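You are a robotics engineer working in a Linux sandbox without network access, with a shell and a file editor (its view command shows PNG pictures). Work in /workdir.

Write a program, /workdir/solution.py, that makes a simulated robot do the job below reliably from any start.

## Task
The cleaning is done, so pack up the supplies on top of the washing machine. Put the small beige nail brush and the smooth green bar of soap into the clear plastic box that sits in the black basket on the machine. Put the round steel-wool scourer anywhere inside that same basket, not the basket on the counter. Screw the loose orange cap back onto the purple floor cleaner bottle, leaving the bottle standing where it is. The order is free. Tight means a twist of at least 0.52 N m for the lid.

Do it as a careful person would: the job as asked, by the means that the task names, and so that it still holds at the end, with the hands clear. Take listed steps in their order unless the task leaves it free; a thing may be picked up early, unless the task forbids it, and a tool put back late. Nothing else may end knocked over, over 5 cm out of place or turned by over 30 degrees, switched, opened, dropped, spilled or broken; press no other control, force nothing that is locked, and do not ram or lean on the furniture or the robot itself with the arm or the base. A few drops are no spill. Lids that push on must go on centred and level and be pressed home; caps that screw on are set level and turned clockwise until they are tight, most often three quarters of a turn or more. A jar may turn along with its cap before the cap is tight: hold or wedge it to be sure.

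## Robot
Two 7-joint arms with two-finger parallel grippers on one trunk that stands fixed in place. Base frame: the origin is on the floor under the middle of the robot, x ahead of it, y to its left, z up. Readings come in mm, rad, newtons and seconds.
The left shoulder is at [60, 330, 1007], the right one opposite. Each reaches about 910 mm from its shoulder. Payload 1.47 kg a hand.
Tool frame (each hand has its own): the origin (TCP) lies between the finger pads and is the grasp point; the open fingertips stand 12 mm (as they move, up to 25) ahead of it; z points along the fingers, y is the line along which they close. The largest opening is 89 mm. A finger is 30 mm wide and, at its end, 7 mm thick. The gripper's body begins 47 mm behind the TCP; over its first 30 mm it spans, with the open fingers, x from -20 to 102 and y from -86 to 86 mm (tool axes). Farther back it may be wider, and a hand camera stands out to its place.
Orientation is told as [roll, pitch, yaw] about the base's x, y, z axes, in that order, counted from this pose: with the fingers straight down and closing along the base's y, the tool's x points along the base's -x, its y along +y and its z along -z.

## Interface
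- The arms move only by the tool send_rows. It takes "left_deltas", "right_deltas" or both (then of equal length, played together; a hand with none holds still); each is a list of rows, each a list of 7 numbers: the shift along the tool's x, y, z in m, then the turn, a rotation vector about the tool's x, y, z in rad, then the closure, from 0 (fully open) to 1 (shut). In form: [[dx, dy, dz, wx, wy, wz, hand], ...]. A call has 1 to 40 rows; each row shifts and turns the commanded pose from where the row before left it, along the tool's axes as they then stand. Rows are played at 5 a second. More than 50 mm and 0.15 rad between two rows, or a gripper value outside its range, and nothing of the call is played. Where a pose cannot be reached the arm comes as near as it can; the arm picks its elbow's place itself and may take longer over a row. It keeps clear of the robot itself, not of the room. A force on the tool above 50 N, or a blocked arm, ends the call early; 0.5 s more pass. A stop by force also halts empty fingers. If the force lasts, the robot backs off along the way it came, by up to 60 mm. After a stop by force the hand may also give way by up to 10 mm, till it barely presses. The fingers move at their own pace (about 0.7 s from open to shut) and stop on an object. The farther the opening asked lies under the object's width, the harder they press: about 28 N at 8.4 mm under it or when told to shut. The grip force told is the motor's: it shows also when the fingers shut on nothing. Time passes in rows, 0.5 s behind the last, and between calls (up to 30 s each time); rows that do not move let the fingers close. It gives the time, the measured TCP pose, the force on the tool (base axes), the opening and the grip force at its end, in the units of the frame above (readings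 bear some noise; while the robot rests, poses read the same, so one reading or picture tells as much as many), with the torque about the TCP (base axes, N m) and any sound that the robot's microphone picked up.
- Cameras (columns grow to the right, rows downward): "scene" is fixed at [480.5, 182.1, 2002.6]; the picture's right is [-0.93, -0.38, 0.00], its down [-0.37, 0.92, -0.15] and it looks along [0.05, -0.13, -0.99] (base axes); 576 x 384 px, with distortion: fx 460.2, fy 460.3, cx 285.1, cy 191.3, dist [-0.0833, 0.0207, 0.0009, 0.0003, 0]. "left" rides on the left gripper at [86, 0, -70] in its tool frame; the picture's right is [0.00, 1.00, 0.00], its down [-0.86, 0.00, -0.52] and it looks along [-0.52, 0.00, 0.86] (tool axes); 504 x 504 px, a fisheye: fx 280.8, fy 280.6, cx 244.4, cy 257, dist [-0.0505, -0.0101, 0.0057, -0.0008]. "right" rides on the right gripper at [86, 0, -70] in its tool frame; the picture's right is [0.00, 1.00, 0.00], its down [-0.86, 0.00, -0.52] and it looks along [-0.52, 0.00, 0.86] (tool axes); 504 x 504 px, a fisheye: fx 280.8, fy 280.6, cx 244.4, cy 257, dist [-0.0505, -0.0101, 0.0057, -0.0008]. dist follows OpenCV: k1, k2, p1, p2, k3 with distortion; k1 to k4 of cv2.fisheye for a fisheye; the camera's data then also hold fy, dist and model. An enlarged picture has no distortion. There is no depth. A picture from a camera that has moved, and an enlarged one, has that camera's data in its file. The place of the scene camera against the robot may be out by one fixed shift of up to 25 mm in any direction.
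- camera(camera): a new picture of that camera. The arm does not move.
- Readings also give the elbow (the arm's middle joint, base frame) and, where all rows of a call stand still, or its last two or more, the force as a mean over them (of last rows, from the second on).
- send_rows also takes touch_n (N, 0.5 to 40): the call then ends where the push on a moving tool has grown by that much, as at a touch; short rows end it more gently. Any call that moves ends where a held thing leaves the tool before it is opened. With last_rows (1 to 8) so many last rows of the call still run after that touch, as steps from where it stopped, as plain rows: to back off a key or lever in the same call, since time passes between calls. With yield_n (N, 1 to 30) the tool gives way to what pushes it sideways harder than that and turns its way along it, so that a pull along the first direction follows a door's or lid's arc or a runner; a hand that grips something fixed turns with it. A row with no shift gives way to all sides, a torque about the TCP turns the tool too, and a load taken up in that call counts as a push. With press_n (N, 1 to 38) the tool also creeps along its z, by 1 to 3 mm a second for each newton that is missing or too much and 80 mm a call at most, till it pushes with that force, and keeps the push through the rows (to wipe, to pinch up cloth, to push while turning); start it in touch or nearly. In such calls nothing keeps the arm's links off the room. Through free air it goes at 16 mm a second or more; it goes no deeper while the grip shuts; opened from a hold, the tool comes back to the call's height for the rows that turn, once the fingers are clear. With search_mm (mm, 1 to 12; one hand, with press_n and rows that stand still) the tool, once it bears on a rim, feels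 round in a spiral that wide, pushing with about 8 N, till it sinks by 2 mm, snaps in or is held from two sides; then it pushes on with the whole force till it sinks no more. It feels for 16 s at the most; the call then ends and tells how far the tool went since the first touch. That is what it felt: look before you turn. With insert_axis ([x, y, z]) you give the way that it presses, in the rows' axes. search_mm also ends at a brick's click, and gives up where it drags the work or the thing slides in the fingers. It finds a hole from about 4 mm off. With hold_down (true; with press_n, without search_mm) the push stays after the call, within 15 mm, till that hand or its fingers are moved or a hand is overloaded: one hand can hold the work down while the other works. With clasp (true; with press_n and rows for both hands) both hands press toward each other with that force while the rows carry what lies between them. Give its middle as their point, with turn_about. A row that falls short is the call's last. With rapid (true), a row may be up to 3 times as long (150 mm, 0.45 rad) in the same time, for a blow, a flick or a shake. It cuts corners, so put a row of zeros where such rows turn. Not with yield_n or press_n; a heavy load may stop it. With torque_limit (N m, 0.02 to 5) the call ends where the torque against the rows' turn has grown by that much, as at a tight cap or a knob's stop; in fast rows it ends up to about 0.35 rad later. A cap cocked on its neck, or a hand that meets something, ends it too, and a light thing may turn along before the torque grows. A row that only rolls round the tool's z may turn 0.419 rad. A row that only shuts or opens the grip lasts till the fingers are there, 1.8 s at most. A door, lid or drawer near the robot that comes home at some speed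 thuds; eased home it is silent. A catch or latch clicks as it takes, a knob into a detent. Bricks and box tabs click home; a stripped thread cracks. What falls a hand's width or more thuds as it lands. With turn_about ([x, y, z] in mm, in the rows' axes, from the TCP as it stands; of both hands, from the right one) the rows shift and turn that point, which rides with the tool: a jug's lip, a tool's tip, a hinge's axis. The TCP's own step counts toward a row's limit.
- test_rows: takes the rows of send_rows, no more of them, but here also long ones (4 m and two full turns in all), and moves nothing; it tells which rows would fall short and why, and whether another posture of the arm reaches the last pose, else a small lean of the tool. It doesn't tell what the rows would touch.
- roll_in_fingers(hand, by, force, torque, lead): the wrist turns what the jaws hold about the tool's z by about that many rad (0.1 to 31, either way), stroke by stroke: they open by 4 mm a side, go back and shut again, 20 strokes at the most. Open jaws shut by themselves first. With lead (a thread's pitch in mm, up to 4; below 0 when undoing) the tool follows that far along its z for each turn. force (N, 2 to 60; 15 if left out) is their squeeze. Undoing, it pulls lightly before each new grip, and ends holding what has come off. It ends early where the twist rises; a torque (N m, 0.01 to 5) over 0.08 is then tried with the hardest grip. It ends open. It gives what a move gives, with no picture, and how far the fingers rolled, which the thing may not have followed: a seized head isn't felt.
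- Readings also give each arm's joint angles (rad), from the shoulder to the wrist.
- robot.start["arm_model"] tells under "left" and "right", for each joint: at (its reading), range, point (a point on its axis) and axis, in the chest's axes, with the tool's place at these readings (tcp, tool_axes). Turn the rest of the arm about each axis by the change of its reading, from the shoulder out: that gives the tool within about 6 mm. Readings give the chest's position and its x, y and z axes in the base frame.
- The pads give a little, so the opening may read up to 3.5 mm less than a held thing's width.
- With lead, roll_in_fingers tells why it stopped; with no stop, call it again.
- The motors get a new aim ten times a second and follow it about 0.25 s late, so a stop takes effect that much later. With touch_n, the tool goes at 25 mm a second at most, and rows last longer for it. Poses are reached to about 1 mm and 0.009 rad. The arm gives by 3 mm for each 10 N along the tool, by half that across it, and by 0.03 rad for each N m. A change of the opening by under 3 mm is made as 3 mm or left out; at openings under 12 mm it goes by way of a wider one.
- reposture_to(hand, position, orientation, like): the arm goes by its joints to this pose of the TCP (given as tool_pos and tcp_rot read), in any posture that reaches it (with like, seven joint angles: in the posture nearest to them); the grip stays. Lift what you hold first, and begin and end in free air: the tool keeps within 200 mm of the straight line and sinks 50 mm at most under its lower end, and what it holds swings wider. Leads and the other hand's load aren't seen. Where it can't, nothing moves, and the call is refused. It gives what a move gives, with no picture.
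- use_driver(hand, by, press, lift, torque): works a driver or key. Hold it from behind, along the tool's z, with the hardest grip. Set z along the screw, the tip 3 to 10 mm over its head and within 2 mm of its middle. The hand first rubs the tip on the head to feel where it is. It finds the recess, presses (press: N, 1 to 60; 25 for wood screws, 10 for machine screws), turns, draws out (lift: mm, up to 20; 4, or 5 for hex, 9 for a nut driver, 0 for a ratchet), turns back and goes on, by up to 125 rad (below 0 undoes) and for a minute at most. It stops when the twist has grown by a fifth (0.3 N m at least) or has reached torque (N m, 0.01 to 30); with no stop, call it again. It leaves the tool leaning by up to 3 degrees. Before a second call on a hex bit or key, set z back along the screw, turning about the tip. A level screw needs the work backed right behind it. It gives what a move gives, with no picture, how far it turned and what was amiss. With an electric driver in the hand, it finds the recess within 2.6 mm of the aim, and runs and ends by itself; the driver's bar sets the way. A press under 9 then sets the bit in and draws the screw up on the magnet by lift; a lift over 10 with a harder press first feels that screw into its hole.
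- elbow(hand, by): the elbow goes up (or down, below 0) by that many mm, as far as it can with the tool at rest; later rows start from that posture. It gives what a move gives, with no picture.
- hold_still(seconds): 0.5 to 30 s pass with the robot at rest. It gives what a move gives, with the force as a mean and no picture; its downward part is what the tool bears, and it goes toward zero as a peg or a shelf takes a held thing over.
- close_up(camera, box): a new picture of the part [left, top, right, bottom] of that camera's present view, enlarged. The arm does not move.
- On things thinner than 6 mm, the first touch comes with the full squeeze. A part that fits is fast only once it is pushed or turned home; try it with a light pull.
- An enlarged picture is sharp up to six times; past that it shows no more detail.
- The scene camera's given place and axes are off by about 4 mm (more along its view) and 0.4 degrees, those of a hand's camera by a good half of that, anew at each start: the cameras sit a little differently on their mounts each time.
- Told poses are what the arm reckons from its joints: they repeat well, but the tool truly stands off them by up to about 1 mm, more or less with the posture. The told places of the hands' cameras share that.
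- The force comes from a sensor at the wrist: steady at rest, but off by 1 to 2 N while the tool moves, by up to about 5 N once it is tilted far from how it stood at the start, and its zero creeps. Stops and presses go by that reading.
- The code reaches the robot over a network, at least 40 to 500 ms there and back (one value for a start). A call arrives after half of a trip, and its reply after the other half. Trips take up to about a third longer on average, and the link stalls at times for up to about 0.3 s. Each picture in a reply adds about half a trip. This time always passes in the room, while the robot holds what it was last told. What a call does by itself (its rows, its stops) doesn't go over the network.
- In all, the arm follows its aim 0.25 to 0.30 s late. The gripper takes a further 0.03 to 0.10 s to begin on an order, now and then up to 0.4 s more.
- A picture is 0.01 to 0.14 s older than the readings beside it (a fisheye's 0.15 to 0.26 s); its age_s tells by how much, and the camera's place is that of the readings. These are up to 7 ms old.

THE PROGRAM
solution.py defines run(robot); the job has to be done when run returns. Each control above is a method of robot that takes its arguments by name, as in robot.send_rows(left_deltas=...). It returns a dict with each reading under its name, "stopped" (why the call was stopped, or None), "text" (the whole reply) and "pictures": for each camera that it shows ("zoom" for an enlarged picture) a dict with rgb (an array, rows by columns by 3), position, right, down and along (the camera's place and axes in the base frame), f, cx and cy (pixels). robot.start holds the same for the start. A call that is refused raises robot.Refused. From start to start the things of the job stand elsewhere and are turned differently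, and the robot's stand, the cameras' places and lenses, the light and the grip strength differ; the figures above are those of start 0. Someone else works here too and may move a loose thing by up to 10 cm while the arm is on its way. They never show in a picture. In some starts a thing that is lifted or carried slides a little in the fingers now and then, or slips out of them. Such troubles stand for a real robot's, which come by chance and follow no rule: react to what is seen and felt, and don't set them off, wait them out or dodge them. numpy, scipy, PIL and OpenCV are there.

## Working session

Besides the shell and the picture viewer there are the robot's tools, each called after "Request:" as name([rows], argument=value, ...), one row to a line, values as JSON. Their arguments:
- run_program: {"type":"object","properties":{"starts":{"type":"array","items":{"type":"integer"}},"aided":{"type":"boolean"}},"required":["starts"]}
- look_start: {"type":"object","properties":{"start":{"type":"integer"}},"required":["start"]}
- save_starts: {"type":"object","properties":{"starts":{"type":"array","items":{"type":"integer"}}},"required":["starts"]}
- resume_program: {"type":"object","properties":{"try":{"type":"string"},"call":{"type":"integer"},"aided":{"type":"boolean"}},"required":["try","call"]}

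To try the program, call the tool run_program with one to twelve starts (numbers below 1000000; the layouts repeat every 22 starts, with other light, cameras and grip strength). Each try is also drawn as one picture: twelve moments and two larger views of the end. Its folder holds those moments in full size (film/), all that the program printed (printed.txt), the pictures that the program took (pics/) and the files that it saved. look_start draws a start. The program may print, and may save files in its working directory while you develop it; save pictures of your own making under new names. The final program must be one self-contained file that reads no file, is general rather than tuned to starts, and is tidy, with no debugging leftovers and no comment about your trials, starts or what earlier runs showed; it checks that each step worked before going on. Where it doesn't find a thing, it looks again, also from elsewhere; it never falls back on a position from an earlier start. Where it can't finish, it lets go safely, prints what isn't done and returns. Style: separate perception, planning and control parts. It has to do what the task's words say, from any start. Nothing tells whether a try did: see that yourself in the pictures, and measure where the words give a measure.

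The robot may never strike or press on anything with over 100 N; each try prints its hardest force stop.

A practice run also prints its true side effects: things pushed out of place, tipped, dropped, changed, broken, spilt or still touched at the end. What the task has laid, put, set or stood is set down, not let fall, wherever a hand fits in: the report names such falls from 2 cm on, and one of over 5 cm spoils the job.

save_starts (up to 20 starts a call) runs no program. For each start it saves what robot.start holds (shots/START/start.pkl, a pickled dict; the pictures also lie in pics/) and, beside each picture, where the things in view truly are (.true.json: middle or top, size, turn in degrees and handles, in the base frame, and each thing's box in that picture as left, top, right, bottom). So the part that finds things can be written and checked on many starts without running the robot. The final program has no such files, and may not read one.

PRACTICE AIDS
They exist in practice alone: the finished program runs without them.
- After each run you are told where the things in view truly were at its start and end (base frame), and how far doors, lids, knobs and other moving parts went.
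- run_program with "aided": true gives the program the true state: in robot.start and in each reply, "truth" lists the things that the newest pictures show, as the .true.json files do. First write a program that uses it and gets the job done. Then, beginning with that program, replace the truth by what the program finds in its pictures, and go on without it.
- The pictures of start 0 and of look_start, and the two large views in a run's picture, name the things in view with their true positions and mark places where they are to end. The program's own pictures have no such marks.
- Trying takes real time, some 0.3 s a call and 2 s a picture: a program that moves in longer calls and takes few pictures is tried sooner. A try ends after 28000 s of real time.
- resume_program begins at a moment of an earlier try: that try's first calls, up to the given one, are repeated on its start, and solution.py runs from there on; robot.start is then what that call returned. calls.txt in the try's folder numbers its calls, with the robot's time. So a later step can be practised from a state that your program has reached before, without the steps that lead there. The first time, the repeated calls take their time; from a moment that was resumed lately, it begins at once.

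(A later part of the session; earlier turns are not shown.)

```bash
cd /workdir && cat src/a_head.py src/b_things.py src/c_geometry.py src/e1_kinematics.py
```

```text
"""Pack up the cleaning supplies on the washing machine and cap the floor cleaner.

Parts: what is known of the things, geometry, perception, planning, control, and the job itself.
Lengths are in mm, angles in rad, forces in N, and everything is in the robot's base frame.
"""
import itertools
from dataclasses import dataclass, field

import cv2
import numpy as np
from scipy import ndimage, optimize
from scipy.spatial.transform import Rotation

HANDS = ("left", "right")


# ======================================================================================
# What the things are like
# ======================================================================================

TOP_Z = 850.0                          # height of the machine's top
MACHINE_HALF = (280.0, 297.0)          # half its depth (front to back) and half its width
BACK_GAP, SIDE_GAP = 45.0, 170.0       # room between it and the walls behind it and to its left
COUNTER_GAP, COUNTER_Z = 90.0, 1130.0  # room to its right, and the height of the clutter there
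LID_HANDLE = (-152.0, 0.0, 40.0, 105.0, 9.0)   # middle (u, v), half sizes and height of the lid's raised handle

BOX_FLOOR_Z, BOX_RIM_Z = 858.0, 920.0
BOX_FLOOR_HALF, BOX_RIM_HALF, BOX_CORNER = (84.5, 49.5), (94.5, 59.5), 20.0
BASKET_FLOOR_Z, BASKET_RIM_Z = 855.0, 996.0
BASKET_FLOOR_HALF, BASKET_RIM_HALF, BASKET_CORNER = (138.0, 102.0), (156.0, 120.0), 58.0
BASKET_HANDLE_REACH = 191.0
CLOTH_HALF_LENGTH, CLOTH_BULGE = 120.0, 8.0

NECK_Z, NECK_RADIUS = 1098.0, 17.0
# height above the machine, half-width and half-thickness of the bottle
BOTTLE_PROFILE = np.array([(0, 50, 31), (150, 50, 31), (165, 48, 30), (180, 41, 28), (200, 28, 23), (215, 19, 18), (222, 17, 17), (248, 17, 17)], float)


@dataclass(frozen=True)
class Shape:
    """A small thing as it lies: a slab with rounded corners."""
    length: float
    width: float
    height: float
    corner: float
    grip_height: float     # where the pads are to press on it
    tip_height: float      # how far over its underside the fingertips stay

    @property
    def round(self):
        return self.length == self.width


SHAPES = {"soap": Shape(87, 57, 30, 20, 15, 6), "brush": Shape(95, 36, 34, 11, 22, 11),
          "scourer": Shape(74, 74, 35, 37, 17, 7), "cap": Shape(40, 40, 24, 20, 14, 6)}


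# ======================================================================================
# Geometry
# ======================================================================================

X, Y, Z = np.eye(3)
FINGERS_DOWN = np.diag([-1.0, 1.0, -1.0])


def turn(axis, angle):
    """Rotation matrices about one unit axis, for an angle or an array of angles."""
    k = np.cross(np.eye(3), axis)
    angle = np.asarray(angle, float)[..., None, None]
    return np.eye(3) + np.sin(angle) * k + (1 - np.cos(angle)) * (k @ k)


def tool_axes(yaw, pitch=0.0, roll=0.0):
    """Tool orientation over a thing whose length lies along yaw: pitched about the closing line, then rolled."""
    return turn(Z, yaw) @ turn(X, roll) @ turn(Y, pitch) @ FINGERS_DOWN


def roll_pitch_yaw(axes):
    """A tool orientation as the robot tells it."""
    spin = axes @ FINGERS_DOWN
    yaw = np.arctan2(spin[1, 0], spin[0, 0])
    rest = turn(Z, -yaw) @ spin
    return [float(np.arctan2(-rest[1, 2], rest[1, 1])), float(np.arctan2(-rest[2, 0], rest[0, 0])), float(yaw)]


def rotation_between(start, end):
    """Rotation vector(s), in base axes, that take one orientation to another."""
    return Rotation.from_matrix(end @ np.swapaxes(start, -1, -2)).as_rotvec()


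def wrap(angle, period=2 * np.pi):
    return (angle + period / 2) % period - period / 2


def unit(vector):
    return vector / np.linalg.norm(vector, axis=-1, keepdims=True)


def outline_distance(u, v, half_u, half_v, corner):
    """Signed distance from a rounded rectangle's outline; below zero inside."""
    du, dv = np.abs(u) - half_u + corner, np.abs(v) - half_v + corner
    return np.hypot(np.maximum(du, 0), np.maximum(dv, 0)) + np.minimum(np.maximum(du, dv), 0) - corner


def outline(half_u, half_v, corner, spacing):
    """Evenly spaced points on a rounded rectangle, and its outward normals there."""
    angles = np.concatenate([np.linspace(k, k + 1, 12) for k in range(4)]) * np.pi / 2
    signs = np.repeat([(1, 1), (-1, 1), (-1, -1), (1, -1)], 12, axis=0)
    normals = np.stack([np.cos(angles), np.sin(angles)], 1)
    dense = np.hstack([signs * (half_u - corner, half_v - corner) + corner * normals, normals])
    dense = np.vstack([dense, dense[:1]])
    along = np.r_[0, np.cumsum(np.linalg.norm(np.diff(dense[:, :2], axis=0), axis=1) + 1e-9)]
    at = np.linspace(0, along[-1], int(np.ceil(along[-1] / spacing)), endpoint=False)
    even = np.stack([np.interp(at, along, column) for column in dense.T], 1)
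    return even[:, :2], unit(even[:, 2:])


@dataclass(frozen=True)
class Place:
    """Where something stands, seen from above, and the height of what it stands on."""
    x: float
    y: float
    yaw: float = 0.0
    z: float = TOP_Z

    @property
    def xy(self):
        return np.array([self.x, self.y])

    def local(self, points):
        """Coordinates of points along and across this place's direction."""
        dx, dy = points[..., 0] - self.x, points[..., 1] - self.y
        c, s = np.cos(self.yaw), np.sin(self.yaw)
        return c * dx + s * dy, c * dy - s * dx

    def point(self, u, v, z):
        """Base-frame point(s) at u along and v across this place's direction, at height z."""
        c, s = np.cos(self.yaw), np.sin(self.yaw)
        return np.stack(np.broadcast_arrays(self.x + c * u - s * v, self.y + s * u + c * v, z), -1).astype(float)

    def shifted(self, u, v, yaw=0.0, z=None):
        x, y, _ = self.point(u, v, 0.0)
        return Place(float(x), float(y), self.yaw + yaw, self.z if z is None else z)


# ======================================================================================
# Planning: the robot's body
# ======================================================================================

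OPEN_WIDTH = 88.8
RELEASE_PLAY = 6.0      # how much wider than a thing the fingers open to let it go
JOINT_MARGIN = 0.12     # the arm swings its elbow about once a joint nears its stop
LEAST_ELBOW_BEND = 0.68

# Balls that cover the right arm (the left is its mirror image): the number of joints that move
# the ball, its place from the shoulder with all joints at zero, and its radius.
ARM_BALLS = np.array([
    (0, 0, 0, -210, 63), (0, 0, 0, -130, 55), (1, 0, 0, -60, 50), (1, 0, 0, 0, 50), (1, 0, 45, 0, 50),
    (2, 0, 95, 0, 50), (2, 0, 95, 60, 44), (2, 0, 90, 120, 44), (2, 0, 45, 140, 46), (2, 0, 0, 165, 46),
    (3, 10, 0, 230, 46), (3, 52, 0, 293, 48), (3, 52, -40, 293, 48),
    (4, 52, -85, 293, 45), (4, 15, -88, 335, 40), (4, -20, -80, 385, 40), (4, -25, -40, 405, 40), (4, -25, 0, 425, 42),
    (5, -25, 0, 475, 42), (5, -25, -35, 500, 40), (5, -25, -75, 530, 34), (5, -25, -82, 580, 34), (5, -25, -68, 635, 44),
    (6, -25, -20, 635, 42), (6, -25, 20, 635, 44), (6, -62, 5, 635, 44), (6, -101, 0, 630, 42), (6, -101, 0, 680, 40)], float)

# Balls that cover the gripper's body, the box on its back and its camera, in the tool frame.
HAND_BALLS = np.array(
    [(0, y, -66, 21) for y in (-32, -11, 11, 32)] + [(0, y, -88, 30) for y in (-23, 0, 23)]
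    + [(0, y, -116, 37) for y in (-14, 14)] + [(0, 0, z, 39) for z in (-145, -168, -190)]
    + [(-47, y, z, 10) for y in (-9, 9) for z in (-85, -104)]
    + [(50, 0, -112, 8), (68, 0, -99, 9), (93, 0, -80, 20)], float)
CAMERA_IN_TOOL = np.array([86.0, 0.0, -70.0])


def tip_reach(width):
    """How far the fingertips stand ahead of the TCP at this opening; they swing on links."""
    return np.sqrt(57.7 ** 2 - (width / 2 - 8) ** 2) - 32.2


def hand_balls(width):
    """Balls that cover a gripper at this opening, in the tool frame; the fingers' come first."""
    behind = np.r_[2.5:40:6.0, 44:80:5.0]
    outward = np.interp(behind, (0, 7, 9, 40, 46, 60, 76), (7, 7, 13, 13, 17, 31, 45)) - 2.5
    fingers = [(x, side * (width / 2 + out), tip_reach(width) - back, 2.5)
               for back, out in zip(behind, outward) for x in (-12.5, 0, 12.5) for side in (-1, 1)]
    return np.vstack([fingers, HAND_BALLS])


class Arm:
    """One arm's kinematics. Postures are arrays of seven joint angles, with any leading axes."""

    def __init__(self, start, hand):
        model = start["arm_model"][hand]
        chest_axes, chest = np.array(start["chest axes"]), np.array(start["chest position"])
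        self.hand, self.side = hand, 1.0 if hand == "right" else -1.0
        self.limits = np.array(model["range"]) + (JOINT_MARGIN, -JOINT_MARGIN)
        self.limits[3, 0] = LEAST_ELBOW_BEND
        self.points = np.array(model["point"]) @ chest_axes + chest
        self.axes = unit(np.array(model["axis"]) @ chest_axes)
        self.tcp = np.array(model["tcp"]) @ chest_axes + chest
        self.tool_frame = Rotation.from_matrix((np.array(model["tool_axes"]) @ chest_axes).T).as_matrix()
        self.tcp, self.tool_frame, self.points, self.axes = self.chain(-np.array(model["at"]))
        self.shoulder = self.points[0]
        self.ball_link = ARM_BALLS[:, 0].astype(int)
        self.ball_home = self.shoulder + ARM_BALLS[:, 1:4] * (1, self.side, 1)

    def links(self, q):
        """Rotation and shift of each link, from the fixed base out to the hand."""
        spin = [np.broadcast_to(np.eye(3), q.shape[:-1] + (3, 3))]
        shift = [np.zeros(q.shape[:-1] + (3,))]
        for joint in range(7):
            spin.append(spin[-1] @ turn(self.axes[joint], q[..., joint]))
            shift.append(shift[-1] + (spin[-2] - spin[-1]) @ self.points[joint])
        return np.stack(spin, -3), np.stack(shift, -2)

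    def chain(self, q):
        """TCP, tool orientation, and a point on and the direction of each joint's axis."""
        spin, shift = self.links(q)
        points = np.einsum("...kij,kj->...ki", spin[..., :7, :, :], self.points) + shift[..., :7, :]
        axes = np.einsum("...kij,kj->...ki", spin[..., :7, :, :], self.axes)
        return spin[..., 7, :, :] @ self.tcp + shift[..., 7, :], spin[..., 7, :, :] @ self.tool_frame, points, axes

    def tool(self, q):
        return self.chain(q)[:2]

    def balls(self, q):
        """Centres of the balls that cover the arm up to its wrist."""
        spin, shift = self.links(q)
        return np.einsum("...kij,kj->...ki", spin[..., self.ball_link, :, :], self.ball_home) + shift[..., self.ball_link, :]

    def cover(self, q, gripper):
        """Balls (centre, radius) that cover the arm in one posture, and the gripper's balls on it."""
        gripper = coarse(gripper)
        centres = np.vstack([self.balls(q), carried(gripper, *self.tool(q))])
        return np.column_stack([centres, np.r_[ARM_BALLS[:, 4], gripper[:, 3]]])

    def follow(self, q, position, axes, steps=4, hold_swivel=False):
        """Least joint motion from postures q (n, 7) to tool poses, as the arm itself follows rows."""
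        q = q.copy()
        for step in range(steps + 1):
            tcp, frame, points, directions = self.chain(q)
            error = np.hstack([(position - tcp) / 300, rotation_between(frame, axes)])
            if step == steps:
                break
            jacobian = np.concatenate([np.cross(directions, tcp[:, None] - points) / 300, directions], 2)
            if hold_swivel:
                jacobian[:, 2] = 0
            gram = np.swapaxes(jacobian, 1, 2) @ jacobian + 1e-4 * np.eye(6)
            change = (jacobian @ np.linalg.solve(gram, error[..., None]))[..., 0]
            q += change / np.maximum(1, np.abs(change).max(1, keepdims=True) / 0.5)
        return q, np.abs(error).max(1) < 2e-3

    def allowed(self, q):
        return np.all((q > self.limits[:, 0]) & (q < self.limits[:, 1]), -1)

    def postures(self, position, axes, swivels=(0.0, -0.4, 0.4), wrists=((0.0, 1.4),)):
        """Elbow-up postures that reach the given tool poses: (index of the pose, posture) as two arrays."""
        options = np.array([(swivel, *wrist) for swivel in swivels for wrist in wrists])
        index = np.repeat(np.arange(len(position)), len(options))
        options = np.tile(options, (len(position), 1))
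        wrist = (position - 247 * axes[..., 2] - self.shoulder)[index]
        near = np.linalg.norm(wrist, axis=1) < 730
        index, options, wrist = index[near], options[near], wrist[near]
        if not len(index):
            return index, np.zeros((0, 7))
        q = np.zeros((len(index), 7))
        q[:, 0] = self.side * np.arctan2(wrist[:, 1], wrist[:, 0]) - 0.7 * options[:, 0]
        q[:, 1], q[:, 3] = 0.3, 1.4
        q[:, [2, 4, 5]] = options
        _, frame, _, directions = self.chain(q)
        wanted = axes[index][..., 0]
        q[:, 6] = np.arctan2((np.cross(frame[..., 0], wanted) * directions[:, 6]).sum(1), (frame[..., 0] * wanted).sum(1))
        q, reached = self.follow(q, position[index], axes[index], steps=14, hold_swivel=True)
        q = wrap(q)
        good = reached & self.allowed(q)
        return index[good], q[good]

    def trace(self, q, stops, step=22.0):
        """Postures (n, samples, 7) along straight tool paths through stops, and which paths the arm can follow."""
        position, axes = self.tool(q)
        path, good = [q], np.ones(len(q), bool)
        for end, end_axes in stops:
            spin = rotation_between(axes, end_axes)
            count = int(np.ceil(max(np.linalg.norm(end - position, axis=-1).max() / step,
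                                    np.linalg.norm(spin, axis=-1).max() / 0.15, 1)))
            for share in np.arange(1, count + 1) / count:
                q, reached = self.follow(q, position + share * (end - position),
                                         Rotation.from_rotvec(share * spin).as_matrix() @ axes, steps=3)
                good &= reached & self.allowed(q)
                path.append(q)
            position, axes = end, end_axes
        return np.stack(path, 1), good
```

```bash
cd /workdir && cat src/e2_world.py src/e3_carry.py
```

```text
# ======================================================================================
# Planning: obstacles and free moves
# ======================================================================================

ARM_MARGIN = 14.0       # always kept round the arm's links
HAND_MARGIN = 30.0      # kept round the hand and its load on moves through free air


@dataclass
class World:
    """What is known of the scene."""
    machine: Place
    box: Place = None
    basket: Place = None     # its v axis points to the side where the cloth hangs
    bottle: Place = None
    things: dict = field(default_factory=dict)

    def in_basket(self, points):
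        return outline_distance(*self.basket.local(points), *BASKET_RIM_HALF, BASKET_CORNER) < 0

    def room_gap(self, points):
        """Distance from the walls, the counter beside the machine and the robot's camera mast."""
        u, v = self.machine.local(points)
        walls = np.minimum(MACHINE_HALF[0] + BACK_GAP - u, MACHINE_HALF[1] + SIDE_GAP - v)
        counter = np.maximum(np.maximum(v + MACHINE_HALF[1] + COUNTER_GAP, -MACHINE_HALF[0] - u), points[..., 2] - COUNTER_Z)
        return np.minimum(np.minimum(walls, counter), np.hypot(points[..., 0] + 150, points[..., 1]) - 60)

    def top_gap(self, points):
        u, v = self.machine.local(points)
        return np.maximum(outline_distance(u, v, *MACHINE_HALF, 30.0), points[..., 2] - TOP_Z)

    def basket_gap(self, points):
        u, v = self.basket.local(points)
        z = points[..., 2]
        wall = tub_wall_gap(u, v, z, BASKET_FLOOR_Z, BASKET_RIM_Z, BASKET_FLOOR_HALF, BASKET_RIM_HALF, BASKET_CORNER) - 4
        wall -= CLOTH_BULGE * ((v > 0) & (np.abs(u) < CLOTH_HALF_LENGTH))
        handle_middle = (BASKET_HANDLE_REACH + BASKET_RIM_HALF[0]) / 2
        handles = np.maximum(outline_distance(np.abs(u) - handle_middle, v, BASKET_HANDLE_REACH - handle_middle, 62, 10),
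                             np.abs(z - BASKET_RIM_Z + 8) - 10)
        return np.minimum(wall, handles)

    def box_gap(self, points):
        u, v = self.box.local(points)
        floor_half = np.add(BOX_FLOOR_HALF, 2)
        return tub_wall_gap(u, v, points[..., 2], BOX_FLOOR_Z, BOX_RIM_Z, floor_half, BOX_RIM_HALF, BOX_CORNER) - 2

    def bottle_gap(self, points):
        u, v = self.bottle.local(points)
        height = points[..., 2] - TOP_Z
        half_u, half_v = (np.interp(height, BOTTLE_PROFILE[:, 0], BOTTLE_PROFILE[:, k]) for k in (1, 2))
        return above_or_beside(outline_distance(u, v, half_u, half_v, 0.9 * half_v), points[..., 2] - NECK_Z - 6)

    def thing_gap(self, name, points):
        place, shape = self.things[name], SHAPES[name]
        beside = outline_distance(*place.local(points), shape.length / 2, shape.width / 2, shape.corner)
        return above_or_beside(beside, points[..., 2] - place.z - shape.height)

    def gap(self, points, ignore=()):
        """Distance of points from the nearest obstacle that is not named in ignore."""
        gap = self.room_gap(points)
        if "top" not in ignore:
            gap = np.minimum(gap, self.top_gap(points))
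        low = points[..., 2] < NECK_Z + 120
        near, gaps = points[low], [gap[low]]
        for name, measure in (("basket", self.basket_gap), ("box", self.box_gap), ("bottle", self.bottle_gap)):
            if getattr(self, name) is not None and name not in ignore:
                gaps.append(measure(near))
        gaps += [self.thing_gap(name, near) for name in self.things if name not in ignore]
        gap[low] = np.min(gaps, 0)
        return gap


def above_or_beside(beside, above):
    return np.hypot(np.maximum(beside, 0), np.maximum(above, 0)) + np.minimum(np.maximum(beside, above), 0)


def tub_wall_gap(u, v, z, floor_z, rim_z, floor_half, rim_half, corner):
    """Distance from the middle of the flaring wall of an open tub."""
    half_u, half_v = (np.interp(z, (floor_z, rim_z), (floor_half[k], rim_half[k])) for k in (0, 1))
    return np.hypot(outline_distance(u, v, half_u, half_v, corner), np.maximum(z - rim_z, 0))


def carried(balls, position, axes):
    """Base-frame centres of tool-frame balls at the given tool poses."""
    return position[..., None, :] + balls[:, :3] @ np.swapaxes(axes, -1, -2)


def ball_gap(centres, radii, other_centres, other_radii):
    """Least distance between two sets of balls."""
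    squared = ((centres ** 2).sum(-1)[..., :, None] + (other_centres ** 2).sum(-1)[..., None, :]
               - 2 * centres @ np.swapaxes(other_centres, -1, -2))
    return (np.sqrt(np.maximum(squared, 0)) - radii[:, None] - other_radii).min((-1, -2))


def coarse(balls):
    """Fewer and larger balls for checks of the robot against itself."""
    small = balls[balls[:, 3] < 8][::7] + (0, 0, 0, 9)
    return np.vstack([small, balls[balls[:, 3] >= 8]])


class Space:
    """The free space of one arm, with the other arm standing still where its balls are given."""

    def __init__(self, world, arm, other_balls=None):
        self.world, self.arm, self.other = world, arm, other_balls

    def hand_gap(self, position, axes, balls, ignore=()):
        """Clearance of what rides on the tool (balls in the tool frame) from the scene."""
        return (self.world.gap(carried(balls, position, axes), ignore) - balls[:, 3]).min(-1)

    def arm_gap(self, q, balls):
        """Clearance of the links from the scene, and of links and hand from the robot itself, less ARM_MARGIN."""
        link, radii = self.arm.ball_link, ARM_BALLS[:, 4]
        links, balls = self.arm.balls(q), coarse(balls)
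        hand = carried(balls, *self.arm.tool(q))
        moving, inner, outer = link > 1, link < 3, link > 5
        gap = (self.world.gap(links[..., moving, :]) - radii[moving]).min(-1)
        gap = np.minimum(gap, ball_gap(hand, balls[:, 3], links[..., link < 6, :], radii[link < 6]) + 8)
        gap = np.minimum(gap, ball_gap(links[..., outer, :], radii[outer], links[..., inner, :], radii[inner]))
        own, own_radii = np.concatenate([links[..., moving, :], hand], -2), np.r_[radii[moving], balls[:, 3]]
        if self.other is not None:
            gap = np.minimum(gap, ball_gap(own, own_radii, self.other[:, :3], self.other[:, 3]))
        return gap - ARM_MARGIN


class Router:
    """Finds straight joint moves through free air from one posture to another."""

    def __init__(self, space, start, goal, balls, over_machine):
        self.space, self.balls, self.over_machine = space, balls, over_machine
        self.ends = np.array([start, goal])
        self.end_slack = self.slack(self.ends)

    def slack(self, q):
        """Room to spare for the hand, for the links, and before a load would hang beyond the machine's edge."""
        position, axes = self.space.arm.tool(q)
        inside = -outline_distance(*self.space.world.machine.local(position), *MACHINE_HALF, 30.0)
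        return np.stack([self.space.hand_gap(position, axes, self.balls) - HAND_MARGIN, self.space.arm_gap(q, self.balls) - 6,
                         inside - 30 if self.over_machine else np.zeros(len(q))], -1)

    def clear(self, q):
        """Which postures are free; next to an end that is itself tight, less room will do."""
        least = self.end_slack[:, None] + 25 * joint_distance(self.ends[:, None], q)[..., None]
        return np.all(self.slack(q) >= np.minimum(least.min(0), 0) - 3, -1)

    def line(self, a, b):
        return np.linspace(a, b, int(np.ceil(np.abs(b - a) @ (700, 700, 450, 500, 280, 280, 110) / 22)) + 2)

    def free(self, a, b):
        q = self.line(a, b)
        return bool(self.clear(q[::6]).all() and self.clear(q).all())

    def route(self):
        """The postures to go through after the start, or None."""
        start, goal = self.ends
        if self.free(start, goal):
            return self.legs([start, goal])
        ways = [self.shortened(way) for way in itertools.islice(self.ways(), 12)]
        return self.legs(min(ways, key=lambda way: joint_distance(way[:-1], way[1:]).sum())) if ways else None

    def ways(self, attempts=300):
        """Grow a tree of free moves from each end, and yield a way whenever the trees meet."""
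        start, goal = self.ends
        random = np.random.default_rng(0)
        trees = [[[start]], [[goal]]]       # each node is the way to it from its tree's root
        for attempt in range(attempts):
            tree, other = trees[attempt % 2], trees[1 - attempt % 2]
            target = start + random.uniform(-0.1, 1.1, 7) * (goal - start) + random.normal(size=7) * (0.3, 0.3, 0.2, 0.4, 0.3, 0.3, 0.4)
            target = np.clip(target, *self.space.arm.limits.T)
            way = min(tree, key=lambda way: joint_distance(way[-1], target))
            q = self.line(way[-1], target)[:50]
            steps = np.argmin(np.r_[self.clear(q), False]) * 3 // 4
            if steps >= 2:
                way = way + [q[steps]]
                tree.append(way)
                link = min(other, key=lambda link: joint_distance(link[-1], way[-1]))
                if self.free(way[-1], link[-1]):
                    yield link + way[::-1] if attempt % 2 else way + link[::-1]

    def shortened(self, way):
        """The same way without the postures that can be left out."""
        kept = [0]
        while kept[-1] < len(way) - 1:
            at = kept[-1]
            kept.append(next(k for k in range(len(way) - 1, at, -1) if k == at + 1 or self.free(way[at], way[k])))
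        return np.array(way)[kept]

    def legs(self, way):
        """The way's postures after the first, with more put in where the tool would bow or dip more than the arm allows."""
        postures = []
        for a, b in zip(way[:-1], way[1:]):
            tool = self.space.arm.tool(np.linspace(a, b, 12))[0]
            bow = np.linalg.norm(tool - np.linspace(tool[0], tool[-1], 12), axis=1).max()
            dip = tool[[0, -1], 2].min() - tool[:, 2].min()
            postures += self.legs([a, (a + b) / 2, b]) if bow > 130 or dip > 30 else [b]
        return postures


def joint_distance(a, b):
    return np.linalg.norm((b - a) * (1.5, 1.5, 1.0, 1.2, 0.8, 0.8, 0.3), axis=-1)


# ======================================================================================
# Planning: taking things and setting them down
# ======================================================================================

PITCHES = np.radians((0, 10, -10, 20, -20, 30, 40))
ROLLS = np.radians((0, 7, -7, 14, -14, 21, -21))
WRIST_BEHIND_TCP, WRIST_REACH = 247.0, 728.0


@dataclass
class Reach:
    """A way in to a tool pose: the posture to start from in free air, and the straight legs from there."""
    entry: np.ndarray
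    stops: list
    final: np.ndarray
    cost: float


@dataclass
class Grip:
    """How a thing sits in the fingers: the middle of its underside and its axes, in the tool frame."""
    name: str
    foot: np.ndarray
    axes: np.ndarray

    @classmethod
    def planned(cls, name, pitch):
        """Across the thing's width, with the fingertips a little over what it lies on."""
        shape, tool = SHAPES[name], tool_axes(0.0, pitch)
        height = shape.tip_height + tip_reach(shape.width) * np.cos(pitch) + 12 * abs(np.sin(pitch))
        tcp = shape.grip_height * Z - tool[:, 2] * (height - shape.grip_height) / np.cos(pitch)
        return cls(name, -tool.T @ tcp, tool.T)

    def tool_poses(self, foot, axes):
        """Where the tool is when the thing's underside is at foot and its axes are as given."""
        tool = axes @ self.axes.T
        return foot - tool @ self.foot, tool

    def load(self):
        """Balls that cover the thing's sides, in the tool frame."""
        shape, radius = SHAPES[self.name], 3.0
        rim, _ = outline(shape.length / 2 - radius, shape.width / 2 - radius, shape.corner - radius, 11.0)
        centres = np.vstack([np.column_stack([rim, np.full(len(rim), z)]) for z in (radius, shape.height - radius)])
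        return np.column_stack([self.foot + centres @ self.axes.T, np.full(len(centres), radius)])

    def balls(self, extra_opening=0.0):
        """Balls that cover the gripper with its load."""
        return np.vstack([hand_balls(min(SHAPES[self.name].width + extra_opening, OPEN_WIDTH)), self.load()])


def crowding(gap):
    """The cost of passing an obstacle this closely."""
    return 6 / (np.maximum(gap, -2) + 3)


def reaches_from_above(space, position, axes, cost, balls, in_basket, least_gap, name, now, tries=24):
    """Ways down to the cheapest of the given tool poses, the last leg of them straight down."""
    arm, ignore = space.arm, ("top", name)
    rise, height = (66.0, 172.0) if in_basket else (50.0, 105.0)
    keep = np.linalg.norm(position + rise * Z - WRIST_BEHIND_TCP * axes[..., 2] - arm.shoulder, axis=1) < WRIST_REACH
    position, axes, cost = position[keep], axes[keep], cost[keep]
    # bulky parts are kept farther from obstacles than the fingers and their load
    padded = balls + np.outer(balls[:, 3] > 7, (0, 0, 0, 4))
    gap = space.hand_gap(position, axes, padded, ignore)
    order = np.argsort(cost + crowding(gap))
    order = order[gap[order] > least_gap]
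    reaches = []
    for first in range(0, min(len(order), 12 * tries), tries):
        chosen = order[first:first + tries]
        index, q = arm.postures(position[chosen], axes[chosen])
        index = chosen[index]
        for retreat, lean in ((0, 0), (25, 0.1), (50, 0.2), (20, 0.3), (80, 0.1)):
            if not len(index):
                break
            homeward = unit((arm.shoulder - position[index]) * (1, 1, 0))
            stops = [(position[index] + rise * Z, axes[index]),
                     (position[index] + height * Z + retreat * homeward,
                      Rotation.from_rotvec(lean * np.cross(Z, homeward)).as_matrix() @ axes[index])]
            path, good = arm.trace(q, stops)
            hand, links = np.full((2, len(q)), -np.inf)
            tools = arm.tool(path[good])
            hand[good] = space.hand_gap(*tools, padded, ignore).min(1)
            good &= hand > least_gap
            links[good] = space.arm_gap(path[good][:, ::-2], balls).min(1)
            good &= links > 0
            total = cost[index] + crowding(hand) + crowding(links + 8) + lean + 0.3 * np.abs(q[:, 2])
            total += 0.06 / (path[..., 3].min(1) - LEAST_ELBOW_BEND + 0.1)
            if now is not None:
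                total += 0.5 * joint_distance(now, path[:, -1])
            reaches += [Reach(path[k, -1], [(stops[0][0][k], axes[index[k]]), (position[index[k]], axes[index[k]])], q[k], total[k])
                        for k in np.flatnonzero(good)]
            index, q = index[~good], q[~good]
        if len(reaches) >= 3:
            break
    return sorted(reaches, key=lambda reach: reach.cost)


def poses_over(grip, spots):
    """Tool poses, and their costs, with the gripped thing on the spots (x, y, z, yaw, cost): either way round and rolled a little."""
    flips, rolls = np.array(list(itertools.product((0, np.pi), ROLLS))).T
    spots, flips, rolls = np.repeat(spots, len(rolls), 0), np.tile(flips, len(spots)), np.tile(rolls, len(spots))
    foot = spots[:, :3] + np.outer(0.4 * SHAPES[grip.name].width * np.abs(np.sin(rolls)), Z)
    position, axes = grip.tool_poses(foot, turn(Z, spots[:, 3] + flips) @ turn(X, rolls))
    return position, axes, spots[:, 4] + 9 * rolls ** 2 + 1.2 * np.abs(rolls)


def plan_picks(space, grip, now=None):
    """Ways to take a thing with this grip, best first, and the opening to come down with."""
    place, shape = space.world.things[grip.name], SHAPES[grip.name]
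    yaws = np.arange(12) * np.pi / 12 if shape.round else [place.yaw]
    position, axes, cost = poses_over(grip, np.array([(place.x, place.y, place.z, yaw, 0) for yaw in yaws]))
    for opening in np.minimum(shape.width + np.array([28, 16, 8]), OPEN_WIDTH):
        balls = hand_balls(opening)
        clear = (carried(balls, position, axes)[..., 2] - balls[:, 3]).min(1) > place.z + 2
        reaches = reaches_from_above(space, position[clear], axes[clear], 2 * cost[clear], balls,
                                     space.world.in_basket(place.xy), 1.0, grip.name, now)
        if reaches:
            return reaches, opening
    return [], OPEN_WIDTH


def plan_placings(space, grip, spots, now=None):
    """Ways to set the held thing down on one of the spots, best first."""
    return reaches_from_above(space, *poses_over(grip, spots), grip.balls(RELEASE_PLAY),
                              space.world.in_basket(spots[0, :2]), -1.0, grip.name, now)


def footprint_gaps(world, name, spots, ignore=()):
    """Clearance of a thing, were it lying on each of the spots."""
    load = Grip(name, np.zeros(3), np.eye(3)).load()
    return (world.gap(carried(load, spots[:, :3], turn(Z, spots[:, 3])), ("top", name, *ignore)) - load[:, 3]).min(-1)


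def spot_grid(frame, us, vs, yaws, z):
    """Spots (x, y, z, yaw, cost) on a grid in a place's frame, and their coordinates in that frame."""
    u, v, yaw = np.array(list(itertools.product(us, vs, yaws))).T
    return np.column_stack([frame.point(u, v, z), frame.yaw + yaw, np.zeros(len(u))]), u, v, yaw


def best_spots(spots, gap, least_gap, count):
    order = np.argsort(spots[:, 4] + crowding(gap))
    return spots[order[gap[order] > least_gap][:count]]


def box_spots(world, name, leave_room):
    """Spots on the box's floor; the first thing to go in keeps to one end."""
    spots, u, _, yaw = spot_grid(world.box, np.arange(-52, 53, 4), (-4, 0, 4), np.radians(np.arange(0, 180, 15)), BOX_FLOOR_Z)
    gap = footprint_gaps(world, name, spots)
    if leave_room:
        shape = SHAPES[name]
        extent = shape.corner + np.abs([np.cos(yaw), np.sin(yaw)]).T @ (shape.length / 2 - shape.corner, shape.width / 2 - shape.corner)
        spots[:, 4] = 0.06 * np.maximum(14 + extent - np.abs(u), 0)
        gap[np.abs(u) < extent] = -np.inf
    return best_spots(spots, gap, 0.5, 90)


def relay_spots(world, name, shoulders):
    """Free spots on the machine's lid, those that are nearest to both shoulders first."""
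    spots, *_ = spot_grid(world.machine, np.arange(-85, 120, 25), np.arange(-190, 200, 25), np.radians(np.arange(0, 180, 30)), TOP_Z)
    spots[:, 4] = np.max([np.linalg.norm(spots[:, :2] - shoulder[:2], axis=1) for shoulder in shoulders], 0) / 120
    gap = footprint_gaps(world, name, spots)
    u, v = world.machine.local(spots[:, :2])
    on_handle = outline_distance(u - LID_HANDLE[0], v - LID_HANDLE[1], *LID_HANDLE[2:4], 5.0) < SHAPES[name].length / 2 + 8
    gap[on_handle | world.in_basket(spots[:, :2])] = -np.inf
    return best_spots(spots, gap / 12, 2.5, 60)
```

```bash
cd /workdir && cat src/e4_bottle.py src/f1_control.py dev/p3.py
```

```text
# ======================================================================================
# Planning: one hand holds the bottle while the other screws the cap on
# ======================================================================================

SIDE_WRISTS = ((0.0, 1.4), (0.0, -0.6), (1.5, 1.0), (-1.5, 1.0), (2.6, 0.8), (-2.6, 0.8))
HOLD_OPENING = 84.0
CAP_HOVER, CAP_SINK = 38.0, 17.0    # the cap's edge over the neck while the hand looks, and under it once it is seated
SCREWING_Z = NECK_Z + 12            # height of the TCP
STROKE = 1.6                        # how far the wrist may roll either way while it screws


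def plan_bottle_holds(space):
    """Ways to take the bottle by its flat sides, best first."""
    bottle, arm = space.world.bottle, space.arm
    side, skew, dip, camera_up, height = np.array(list(itertools.product(
        (0, np.pi), np.radians((0, 11, -11)), np.radians((0, 15, 30, 45)), (0, 1), (110, 135, 155)))).T
    axes = np.where(camera_up[:, None, None] > 0, tool_axes(bottle.yaw + side + skew + np.pi, np.pi / 2 - dip),
                    tool_axes(bottle.yaw + side + skew, dip - np.pi / 2))
    position = bottle.point(0, 0, TOP_Z + height) - (14 + 30 * np.sin(dip) ** 2)[:, None] * unit(axes[..., 2] * (1, 1, 0))
    balls = hand_balls(HOLD_OPENING)
    fits = np.flatnonzero((space.hand_gap(position, axes, balls, ["bottle"]) > 8) & (space.hand_gap(position, axes, balls) > 1))
    index, q = arm.postures(position[fits], axes[fits], (0.0, -0.6, 0.6), SIDE_WRISTS)
    first = np.unique(np.round(q * 8), axis=0, return_index=True)[1]
    first = first[space.arm_gap(q[first], balls) > 0] if len(q) else first
    index, q = fits[index[first]], q[first]
    cost = 0.6 * dip[index] + 4 * np.abs(skew[index]) + 0.3 * np.abs(q[:, 2]) + 0.01 * np.abs(height[index] - 130)
    reaches = []
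    for back, up in ((80, 0), (55, 60), (20, 125)):
        if not len(q):
            break
        position_in, axes_in = position[index], axes[index]
        path, good = arm.trace(q, [(position_in - back * axes_in[..., 2] + up * Z, axes_in)], step=30.0)
        tools = arm.tool(path)
        gap = np.minimum(space.hand_gap(*tools, balls, ["bottle"]).min(1) - 8, space.arm_gap(path[:, ::-2], balls).min(1))
        good &= (gap > 0) & (space.hand_gap(*tools, balls).min(1) > 1)
        total = cost + crowding(gap) + 0.003 * up + 0.15 / (np.abs(path[..., 5]).min(1) + 0.05)
        reaches += [Reach(path[k, -1], [(position_in[k], axes_in[k])], q[k], total[k]) for k in np.flatnonzero(good)]
        index, q, cost = index[~good], q[~good], cost[~good]
    return sorted(reaches, key=lambda reach: reach.cost)


def plan_screwings(space, grip):
    """Ways to hold the cap over the bottle's neck, each with the balls that the arm sweeps to seat it and screw it on."""
    arm, bottle = space.arm, space.world.bottle
    yaws = np.arange(12) * np.pi / 6
    position, axes = grip.tool_poses(bottle.point(0, 0, NECK_Z + CAP_HOVER), turn(Z, yaws))
    index, q = arm.postures(position, axes, (0.0, -0.5, 0.5, -1.0, 1.0))
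    keep = np.abs(q[:, 6]) + STROKE + 0.2 < arm.limits[6, 1]
    index, q = index[keep], q[keep]
    if not len(q):
        return []
    seated = position[index] - (CAP_HOVER + CAP_SINK) * Z
    path, good = arm.trace(q, [(seated, axes[index]), (bottle.point(0, 0, SCREWING_Z), tool_axes(yaws[index]))], step=40.0)
    balls, screwings = hand_balls(60.0), []
    for k in np.flatnonzero(good):
        strokes = path[k, -1] + np.outer(np.linspace(-STROKE, STROKE, 11), np.eye(7)[6])
        swept = np.vstack([path[k, ::2], strokes])
        gap = min(space.arm_gap(swept, balls).min(), space.hand_gap(*arm.tool(swept), balls, ["bottle"]).min() - 8)
        if gap > 0:
            cover = np.vstack([arm.cover(p, balls) for p in (q[k], path[k, 2], path[k, -1])]
                              + [arm.cover(p, balls)[len(ARM_BALLS):] for p in strokes])
            screwings.append((Reach(q[k], [], path[k, -1], crowding(gap) + 0.3 * abs(q[k, 2]) + 0.05 * abs(q[k, 6])), cover))
    return screwings


def plan_capping(world, grip, screwing_arm, holding_arm):
    """Pairs of ways for the screwing and the holding arm that keep clear of each other, best first."""
    holds = plan_bottle_holds(Space(world, holding_arm))[:250]
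    if not holds:
        return []
    balls = hand_balls(HOLD_OPENING)
    covers = np.array([np.vstack([holding_arm.cover(q, balls) for q in (hold.entry, hold.final)]) for hold in holds])
    hold_costs, pairs = np.array([hold.cost for hold in holds]), []
    for screwing, cover in plan_screwings(Space(world, screwing_arm), grip):
        gap = ball_gap(covers[..., :3], covers[0, :, 3], cover[:, :3], cover[:, 3]) - ARM_MARGIN
        cost = screwing.cost + hold_costs + crowding(gap)
        pairs += [(cost[k], screwing, holds[k]) for k in np.flatnonzero(gap > 0)]
    return sorted(pairs, key=lambda pair: pair[0])


# ======================================================================================
# Control
# ======================================================================================

class Trouble(Exception):
    """A step did not go as planned."""


class Body:
    """The robot's controls, with its latest readings."""

    def __init__(self, robot):
        self.robot = robot
        self.readings = dict(robot.start)
        self.arms = {hand: Arm(robot.start, hand) for hand in HANDS}
        self.closure = dict.fromkeys(HANDS, 0.0)

    def call(self, control, **arguments):
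        try:
            reply = getattr(self.robot, control)(**arguments)
        except self.robot.Refused as refusal:
            raise Trouble(f"{control} was refused: {refusal}") from None
        self.readings.update(reply)
        return reply

    def pose(self, hand):
        axes = Rotation.from_euler("xyz", self.readings[f"{hand}_tcp_rot"]).as_matrix() @ FINGERS_DOWN
        return np.array(self.readings[f"{hand}_tool_pos"], float), axes

    def joints(self, hand):
        return np.array(self.readings[f"{hand}_joint angles"], float)

    def width(self, hand):
        return float(self.readings[f"{hand}_gripper_width"])

    def force(self, hand):
        return np.array(self.readings[f"{hand}_wrist_force"], float)

    def balls(self, hand):
        """Balls (centre, radius) that cover one arm and its gripper as they stand."""
        return self.arms[hand].cover(self.joints(hand), hand_balls(self.width(hand)))

    def send(self, hand, rows, **options):
        """Play rows; gives the reason if they were cut short."""
        for first in range(0, len(rows), 40):
            batch = [[float(value) for value in row] for row in rows[first:first + 40]]
            stopped = self.call("send_rows", **{f"{hand}_deltas": batch}, **options)["stopped"]
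            if stopped:
                return stopped
        return None

    def glide(self, hand, stops, step=25.0, **options):
        """Move the tool in straight lines through the given poses; gives the reason if it was stopped."""
        position, axes = self.pose(hand)
        rows = []
        for end, end_axes in stops:
            spin = axes.T @ rotation_between(axes, end_axes)
            count = int(np.ceil(max(np.linalg.norm(end - position) / step, np.linalg.norm(spin) / 0.12, 1)))
            for _ in range(count):
                rows.append([*(axes.T @ (end - position) / count / 1000), *(spin / count), self.closure[hand]])
                axes = axes @ Rotation.from_rotvec(spin / count).as_matrix()
            position = end
        return self.send(hand, rows, **options)

    def shift(self, hand, by, **options):
        position, axes = self.pose(hand)
        return self.glide(hand, [(position + by, axes)], **options)

    def set_opening(self, hand, width):
        self.closure[hand] = float(np.clip(1 - width / OPEN_WIDTH, 0, 1))
        return self.send(hand, [[0, 0, 0, 0, 0, 0, self.closure[hand]]])

    def repose(self, hand, q):
        """Go to a posture by the joints; gives the reason if it was stopped."""
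        position, axes = self.arms[hand].tool(q)
        return self.call("reposture_to", hand=hand, position=position.tolist(), orientation=roll_pitch_yaw(axes),
                         like=q.tolist())["stopped"]
def show(body,h,tag):
    if tag in('down','rise','open','out','up') and not body.readings['stopped']: return
    r=body.readings; p,R=body.pose(h)
    print(tag,'t',r['time_s'],p,'F',r[h+'_wrist_force'],'w',r[h+'_gripper_width'],r[h+'_finger_force'],'|',(r['stopped'] or '')[:70])
class P:
    def __init__(s,robot):
        s.robot=robot; s.body=Body(robot); s.w=true_world(robot.start['truth']); s.n=0
    def space(s,h): return Space(s.w,s.body.arms[h],s.body.balls(other(h)))
    def snap(s,h,tag,pts=()):
        r=s.robot.camera(camera=h); cam=Cam(r['pictures'][h]); st={k:v for k,v in s.body.readings.items() if k not in('pictures','truth')}
        out=dict(wide=r['pictures'][h],truth=r['truth'],st=st,hand=h,zooms={},machine=s.w.machine.__dict__)
        for name,pt,rad in pts:
            u=cam.proj(pt); half=cam.f[0]*np.arctan(rad/np.linalg.norm(pt-cam.o)); half=min(half,u[0],u[1],cam.rgb.shape[1]-u[0],cam.rgb.shape[0]-u[1])
            if half>20: out['zooms'][name]=s.robot.close_up(camera=h,box=[int(v) for v in (u[0]-half,u[1]-half,u[0]+half,u[1]+half)])['pictures']['zoom']
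        dump('s%02d_%s'%(s.n,tag),out); s.n+=1
        for n in NAMES:
            p=true_of(r['truth'],n)
            if p is None: continue
            if n in s.w.things: s.w.things[n]=Place(p.x,p.y,p.yaw,BOX_FLOOR_Z if s.w.in_basket(p.xy) else TOP_Z)
            elif n in('box','bottle'): setattr(s.w,n,p)
            elif n=='basket': s.w.basket=p.shifted(0,0,np.pi if p.local(s.w.box.xy)[1]>0 else 0)
        return r['truth']
    def travel(s,h,reaches,balls,over=False):
        sp=s.space(h)
        for r in reaches[:6]:
            t=_time.time(); route=Router(sp,s.body.joints(h),r.entry,balls,over).route()
            if not route or len(route)>3: print('route',h,route and len(route),'%.1fs'%(_time.time()-t))
            if route:
                for q in route:
                    st=s.body.repose(h,q)
                    if st: raise Trouble(st)
                return r
        raise Trouble('no route %d'%len(reaches))
    def rest(s,h):
        arm=s.body.arms[h]; sp=s.space(h); a=-arm.side*np.radians([60,45,30,15,0,-10,-20,-30])
        p=arm.shoulder*(1,1,0)+np.column_stack([270*np.cos(a),270*np.sin(a),0*a+1290]); i,q=arm.postures(p,tool_axes(a+np.pi),swivels=(0,))
        b=hand_balls(89); ok=(sp.hand_gap(*arm.tool(q),b)>55)&(sp.arm_gap(q,b)>4)
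        s.travel(h,[Reach(x,[],x,0) for x in q[ok]],b)
    def pick(s,h,g):
        b=s.body; sh=SHAPES[g.name]
        for k in range(3):
            rs,op=plan_picks(s.space(h),g,b.joints(h)); r=s.travel(h,rs,hand_balls(89)); t=s.w.things[g.name]
            s.snap(h,'entry_'+g.name,[(g.name,t.point(0,0,t.z+15),75)])
            if np.linalg.norm(s.w.things[g.name].xy-t.xy)<2: break
            print('MOVED',g.name)
        b.set_opening(h,op); b.glide(h,r.stops[:1]); s.snap(h,'rise_'+g.name,[(g.name,t.point(0,0,t.z+15),sh.length*.75)])
        b.glide(h,r.stops[1:],step=5,touch_n=6); show(b,h,'down')
        if g.name=='scourer':
            b.set_opening(h,76); R=b.pose(h)[1]; b.closure[h]=1-44/88.8; b.send(h,[[*(R.T@Z*.0016),0,0,0,1-x/88.8] for x in (68,60,52,44)]+[[0,0,0,0,0,0,b.closure[h]]]*2)
        else: b.set_opening(h,sh.width-12)
        show(b,h,'grip '+g.name)
        b.glide(h,[r.stops[0],b.arms[h].tool(r.entry)]); show(b,h,'up'); s.w.things.pop(g.name)
        p,R=b.pose(h); T=s.snap(h,'held_'+g.name,[(g.name,p+R@(g.foot+g.axes[:,2]*15),sh.length*.75)])
        print('  exp',p+R@(g.foot+g.axes[:,2]*sh.height/2),[(t['centre'],t['tilt']) for t in T if t['name']==NAMES[g.name]])
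    def place(s,h,g,spots):
        b=s.body; sh=SHAPES[g.name]
        rs=plan_placings(s.space(h),g,spots,b.joints(h)); r=s.travel(h,rs,g.balls(),True)
        inb=s.w.in_basket(spots[0,:2]); z=[('box',s.w.box.point(0,0,920),125)] if inb else []
        s.snap(h,'over_'+g.name,z); b.glide(h,r.stops[:1],step=12); show(b,h,'rise'); s.snap(h,'low_'+g.name,z)
        p,R=r.stops[1]; b.glide(h,[(p-8*Z,R)],step=3,touch_n=3); show(b,h,'touch'); print('  over plan',b.pose(h)[0]-p)
        b.set_opening(h,sh.width+RELEASE_PLAY); show(b,h,'open'); b.glide(h,r.stops[:1],step=8); b.glide(h,[b.arms[h].tool(r.entry)]); show(b,h,'out')
        f=p+R@g.foot; A=R@g.axes; s.w.things[g.name]=Place(f[0],f[1],np.arctan2(A[1,0],A[0,0]),spots[0,2]); b.set_opening(h,89)
        T=s.snap(h,'after_'+g.name,z or [(g.name,f+15*Z,75)]); print('  plan',f,[(t['centre'],t.get('tilt')) for t in T if t['name']==NAMES[g.name]])
    def best(s,h,name,spots):
        sp=Space(s.w,s.body.arms[h],np.array([[0,0,3000,1.]])); best=None
        for pitch in PITCHES:
            g=Grip.planned(name,pitch); pk=plan_picks(sp,g)[0]
            rs=pk and plan_placings(sp,g,spots)
            if rs:
                c=pk[0].cost+rs[0].cost+.6*abs(pitch)
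                if best is None or c<best[0]: best=(c,g,pitch)
        if best: print(name,h,'pitch %.0f cost %.2f'%(np.degrees(best[2]),best[0]))
    def cap(s,h,o):
        b=s.body; w=s.w; c=[]
        for pitch in PITCHES:
            g=Grip.planned('cap',pitch); rs=plan_picks(s.space(h),g)[0]
            if rs: c.append((rs[0].cost+2*abs(pitch),pitch,g))
        c,pitch,g=min(c,key=lambda x:x[0]); print('cap pitch %.0f cost %.2f'%(np.degrees(pitch),c)); s.pick(h,g)
        for k in range(3):
            ps=plan_capping(w,g,b.arms[h],b.arms[o]); t=w.bottle; s.travel(h,[ps[0][1]],g.balls(),True)
            s.snap(h,'hover_bottle',[('bottle',t.point(0,0,1000),150),('neck',t.point(0,0,1085),40),('cap',b.pose(h)[0]-15*Z,36)])
            if np.linalg.norm(w.bottle.xy-t.xy)<2: break
            print('MOVED bottle')
        b.set_opening(o,HOLD_OPENING); r=s.travel(o,[p[2] for p in ps if p[1] is ps[0][1]],hand_balls(89)); s.snap(o,'holder_bottle')
        b.glide(o,r.stops,step=5,touch_n=4); show(b,o,'in'); b.set_opening(o,68); b.set_opening(o,50); show(b,o,'held')
        s.snap(h,'held_bottle',[('bottle',t.point(0,0,1000),150),('neck',t.point(0,0,1085),40)]); t=w.bottle
        T=[x for x in b.robot.camera(camera=h)['truth'] if x['name']=='cleaner bottle'][0]; print('  bottle',T['centre'],T['yaw'],T['tilt'])
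        R=b.pose(h)[1]; n=t.shifted(-4.3*(T['tilt']>1)*np.sign(np.cos(t.yaw-w.machine.yaw)),0)
        b.glide(h,[(n.point(0,0,1104)-R@g.foot,R)]); b.glide(h,[(n.point(0,0,1075)-R@g.foot,R)],step=3,touch_n=3); show(b,h,'touch')
        rep=b.call('send_rows',**{h+'_deltas':[[0,0,0,0,0,0,b.closure[h]]]*5},press_n=8,search_mm=5,insert_axis=list(map(float,-R[2]))); show(b,h,'search'); p,R=b.pose(h); f=p+R@g.foot; print('  foot',f,[l for l in rep['text'].split('\n') if 'first touch' in l])
        s.snap(h,'seated',[('cap',f+12*Z,36)]); b.set_opening(h,56); R=tool_axes(np.arctan2(-R[0,1],R[1,1])); b.glide(h,[(np.array([f[0],f[1],SCREWING_Z]),R)],step=4)
        s.snap(h,'centred',[('cap',f+12*Z,36)])
        rep=b.call('roll_in_fingers',hand=h,by=9,force=20,torque=.62,lead=3); print([l for l in rep['text'].split('\n') if l.startswith(('fingers','strokes','stopped','sound'))]); show(b,h,'roll')
        b.set_opening(h,62); b.shift(h,58*Z); s.snap(h,'capped',[('cap',t.point(0,0,1090),40)])
        b.set_opening(o,68); b.set_opening(o,HOLD_OPENING); b.glide(o,[b.arms[o].tool(r.entry)],step=10); s.rest(o); b.set_opening(h,89); b.set_opening(o,89)
def run(robot):
    s=P(robot); w=s.w; b=s.body
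    h='right' if w.box.y<-200 else 'left'; o=other(h)
    s.snap('scene','scene',[('top',w.machine.point(0,0,900),400)])
    s.rest(o); s.cap(h,o)
    for name in ('soap','brush','scourer'):
        def spots():
            if name!='scourer': return box_spots(w,name,name=='soap')
            sp,u,v,_=spot_grid(w.box,np.arange(-30,31,5),(0,),np.radians(np.arange(0,180,15)),890.); sp[:,4]=.03*abs(np.linalg.norm(sp[:,:2]-w.things['soap'].xy,axis=1)-15); return sp
        g=s.best(h,name,spots())
        if g is None:
            s.rest(h); rs=relay_spots(w,name,[a.shoulder for a in b.arms.values()]); g=s.best(o,name,rs); s.pick(o,g); s.place(o,g,rs); s.rest(o)
            g=s.best(h,name,spots())
        s.pick(h,g)
        if name=='scourer':
            sp=spots(); keep=dict(w.things); w.things={k:v for k,v in keep.items() if k=='cap'}; s.place(h,g,sp)
        else: s.place(h,g,spots())
    s.rest(h); s.snap('scene','end',[('top',w.machine.point(0,0,900),400)])
```

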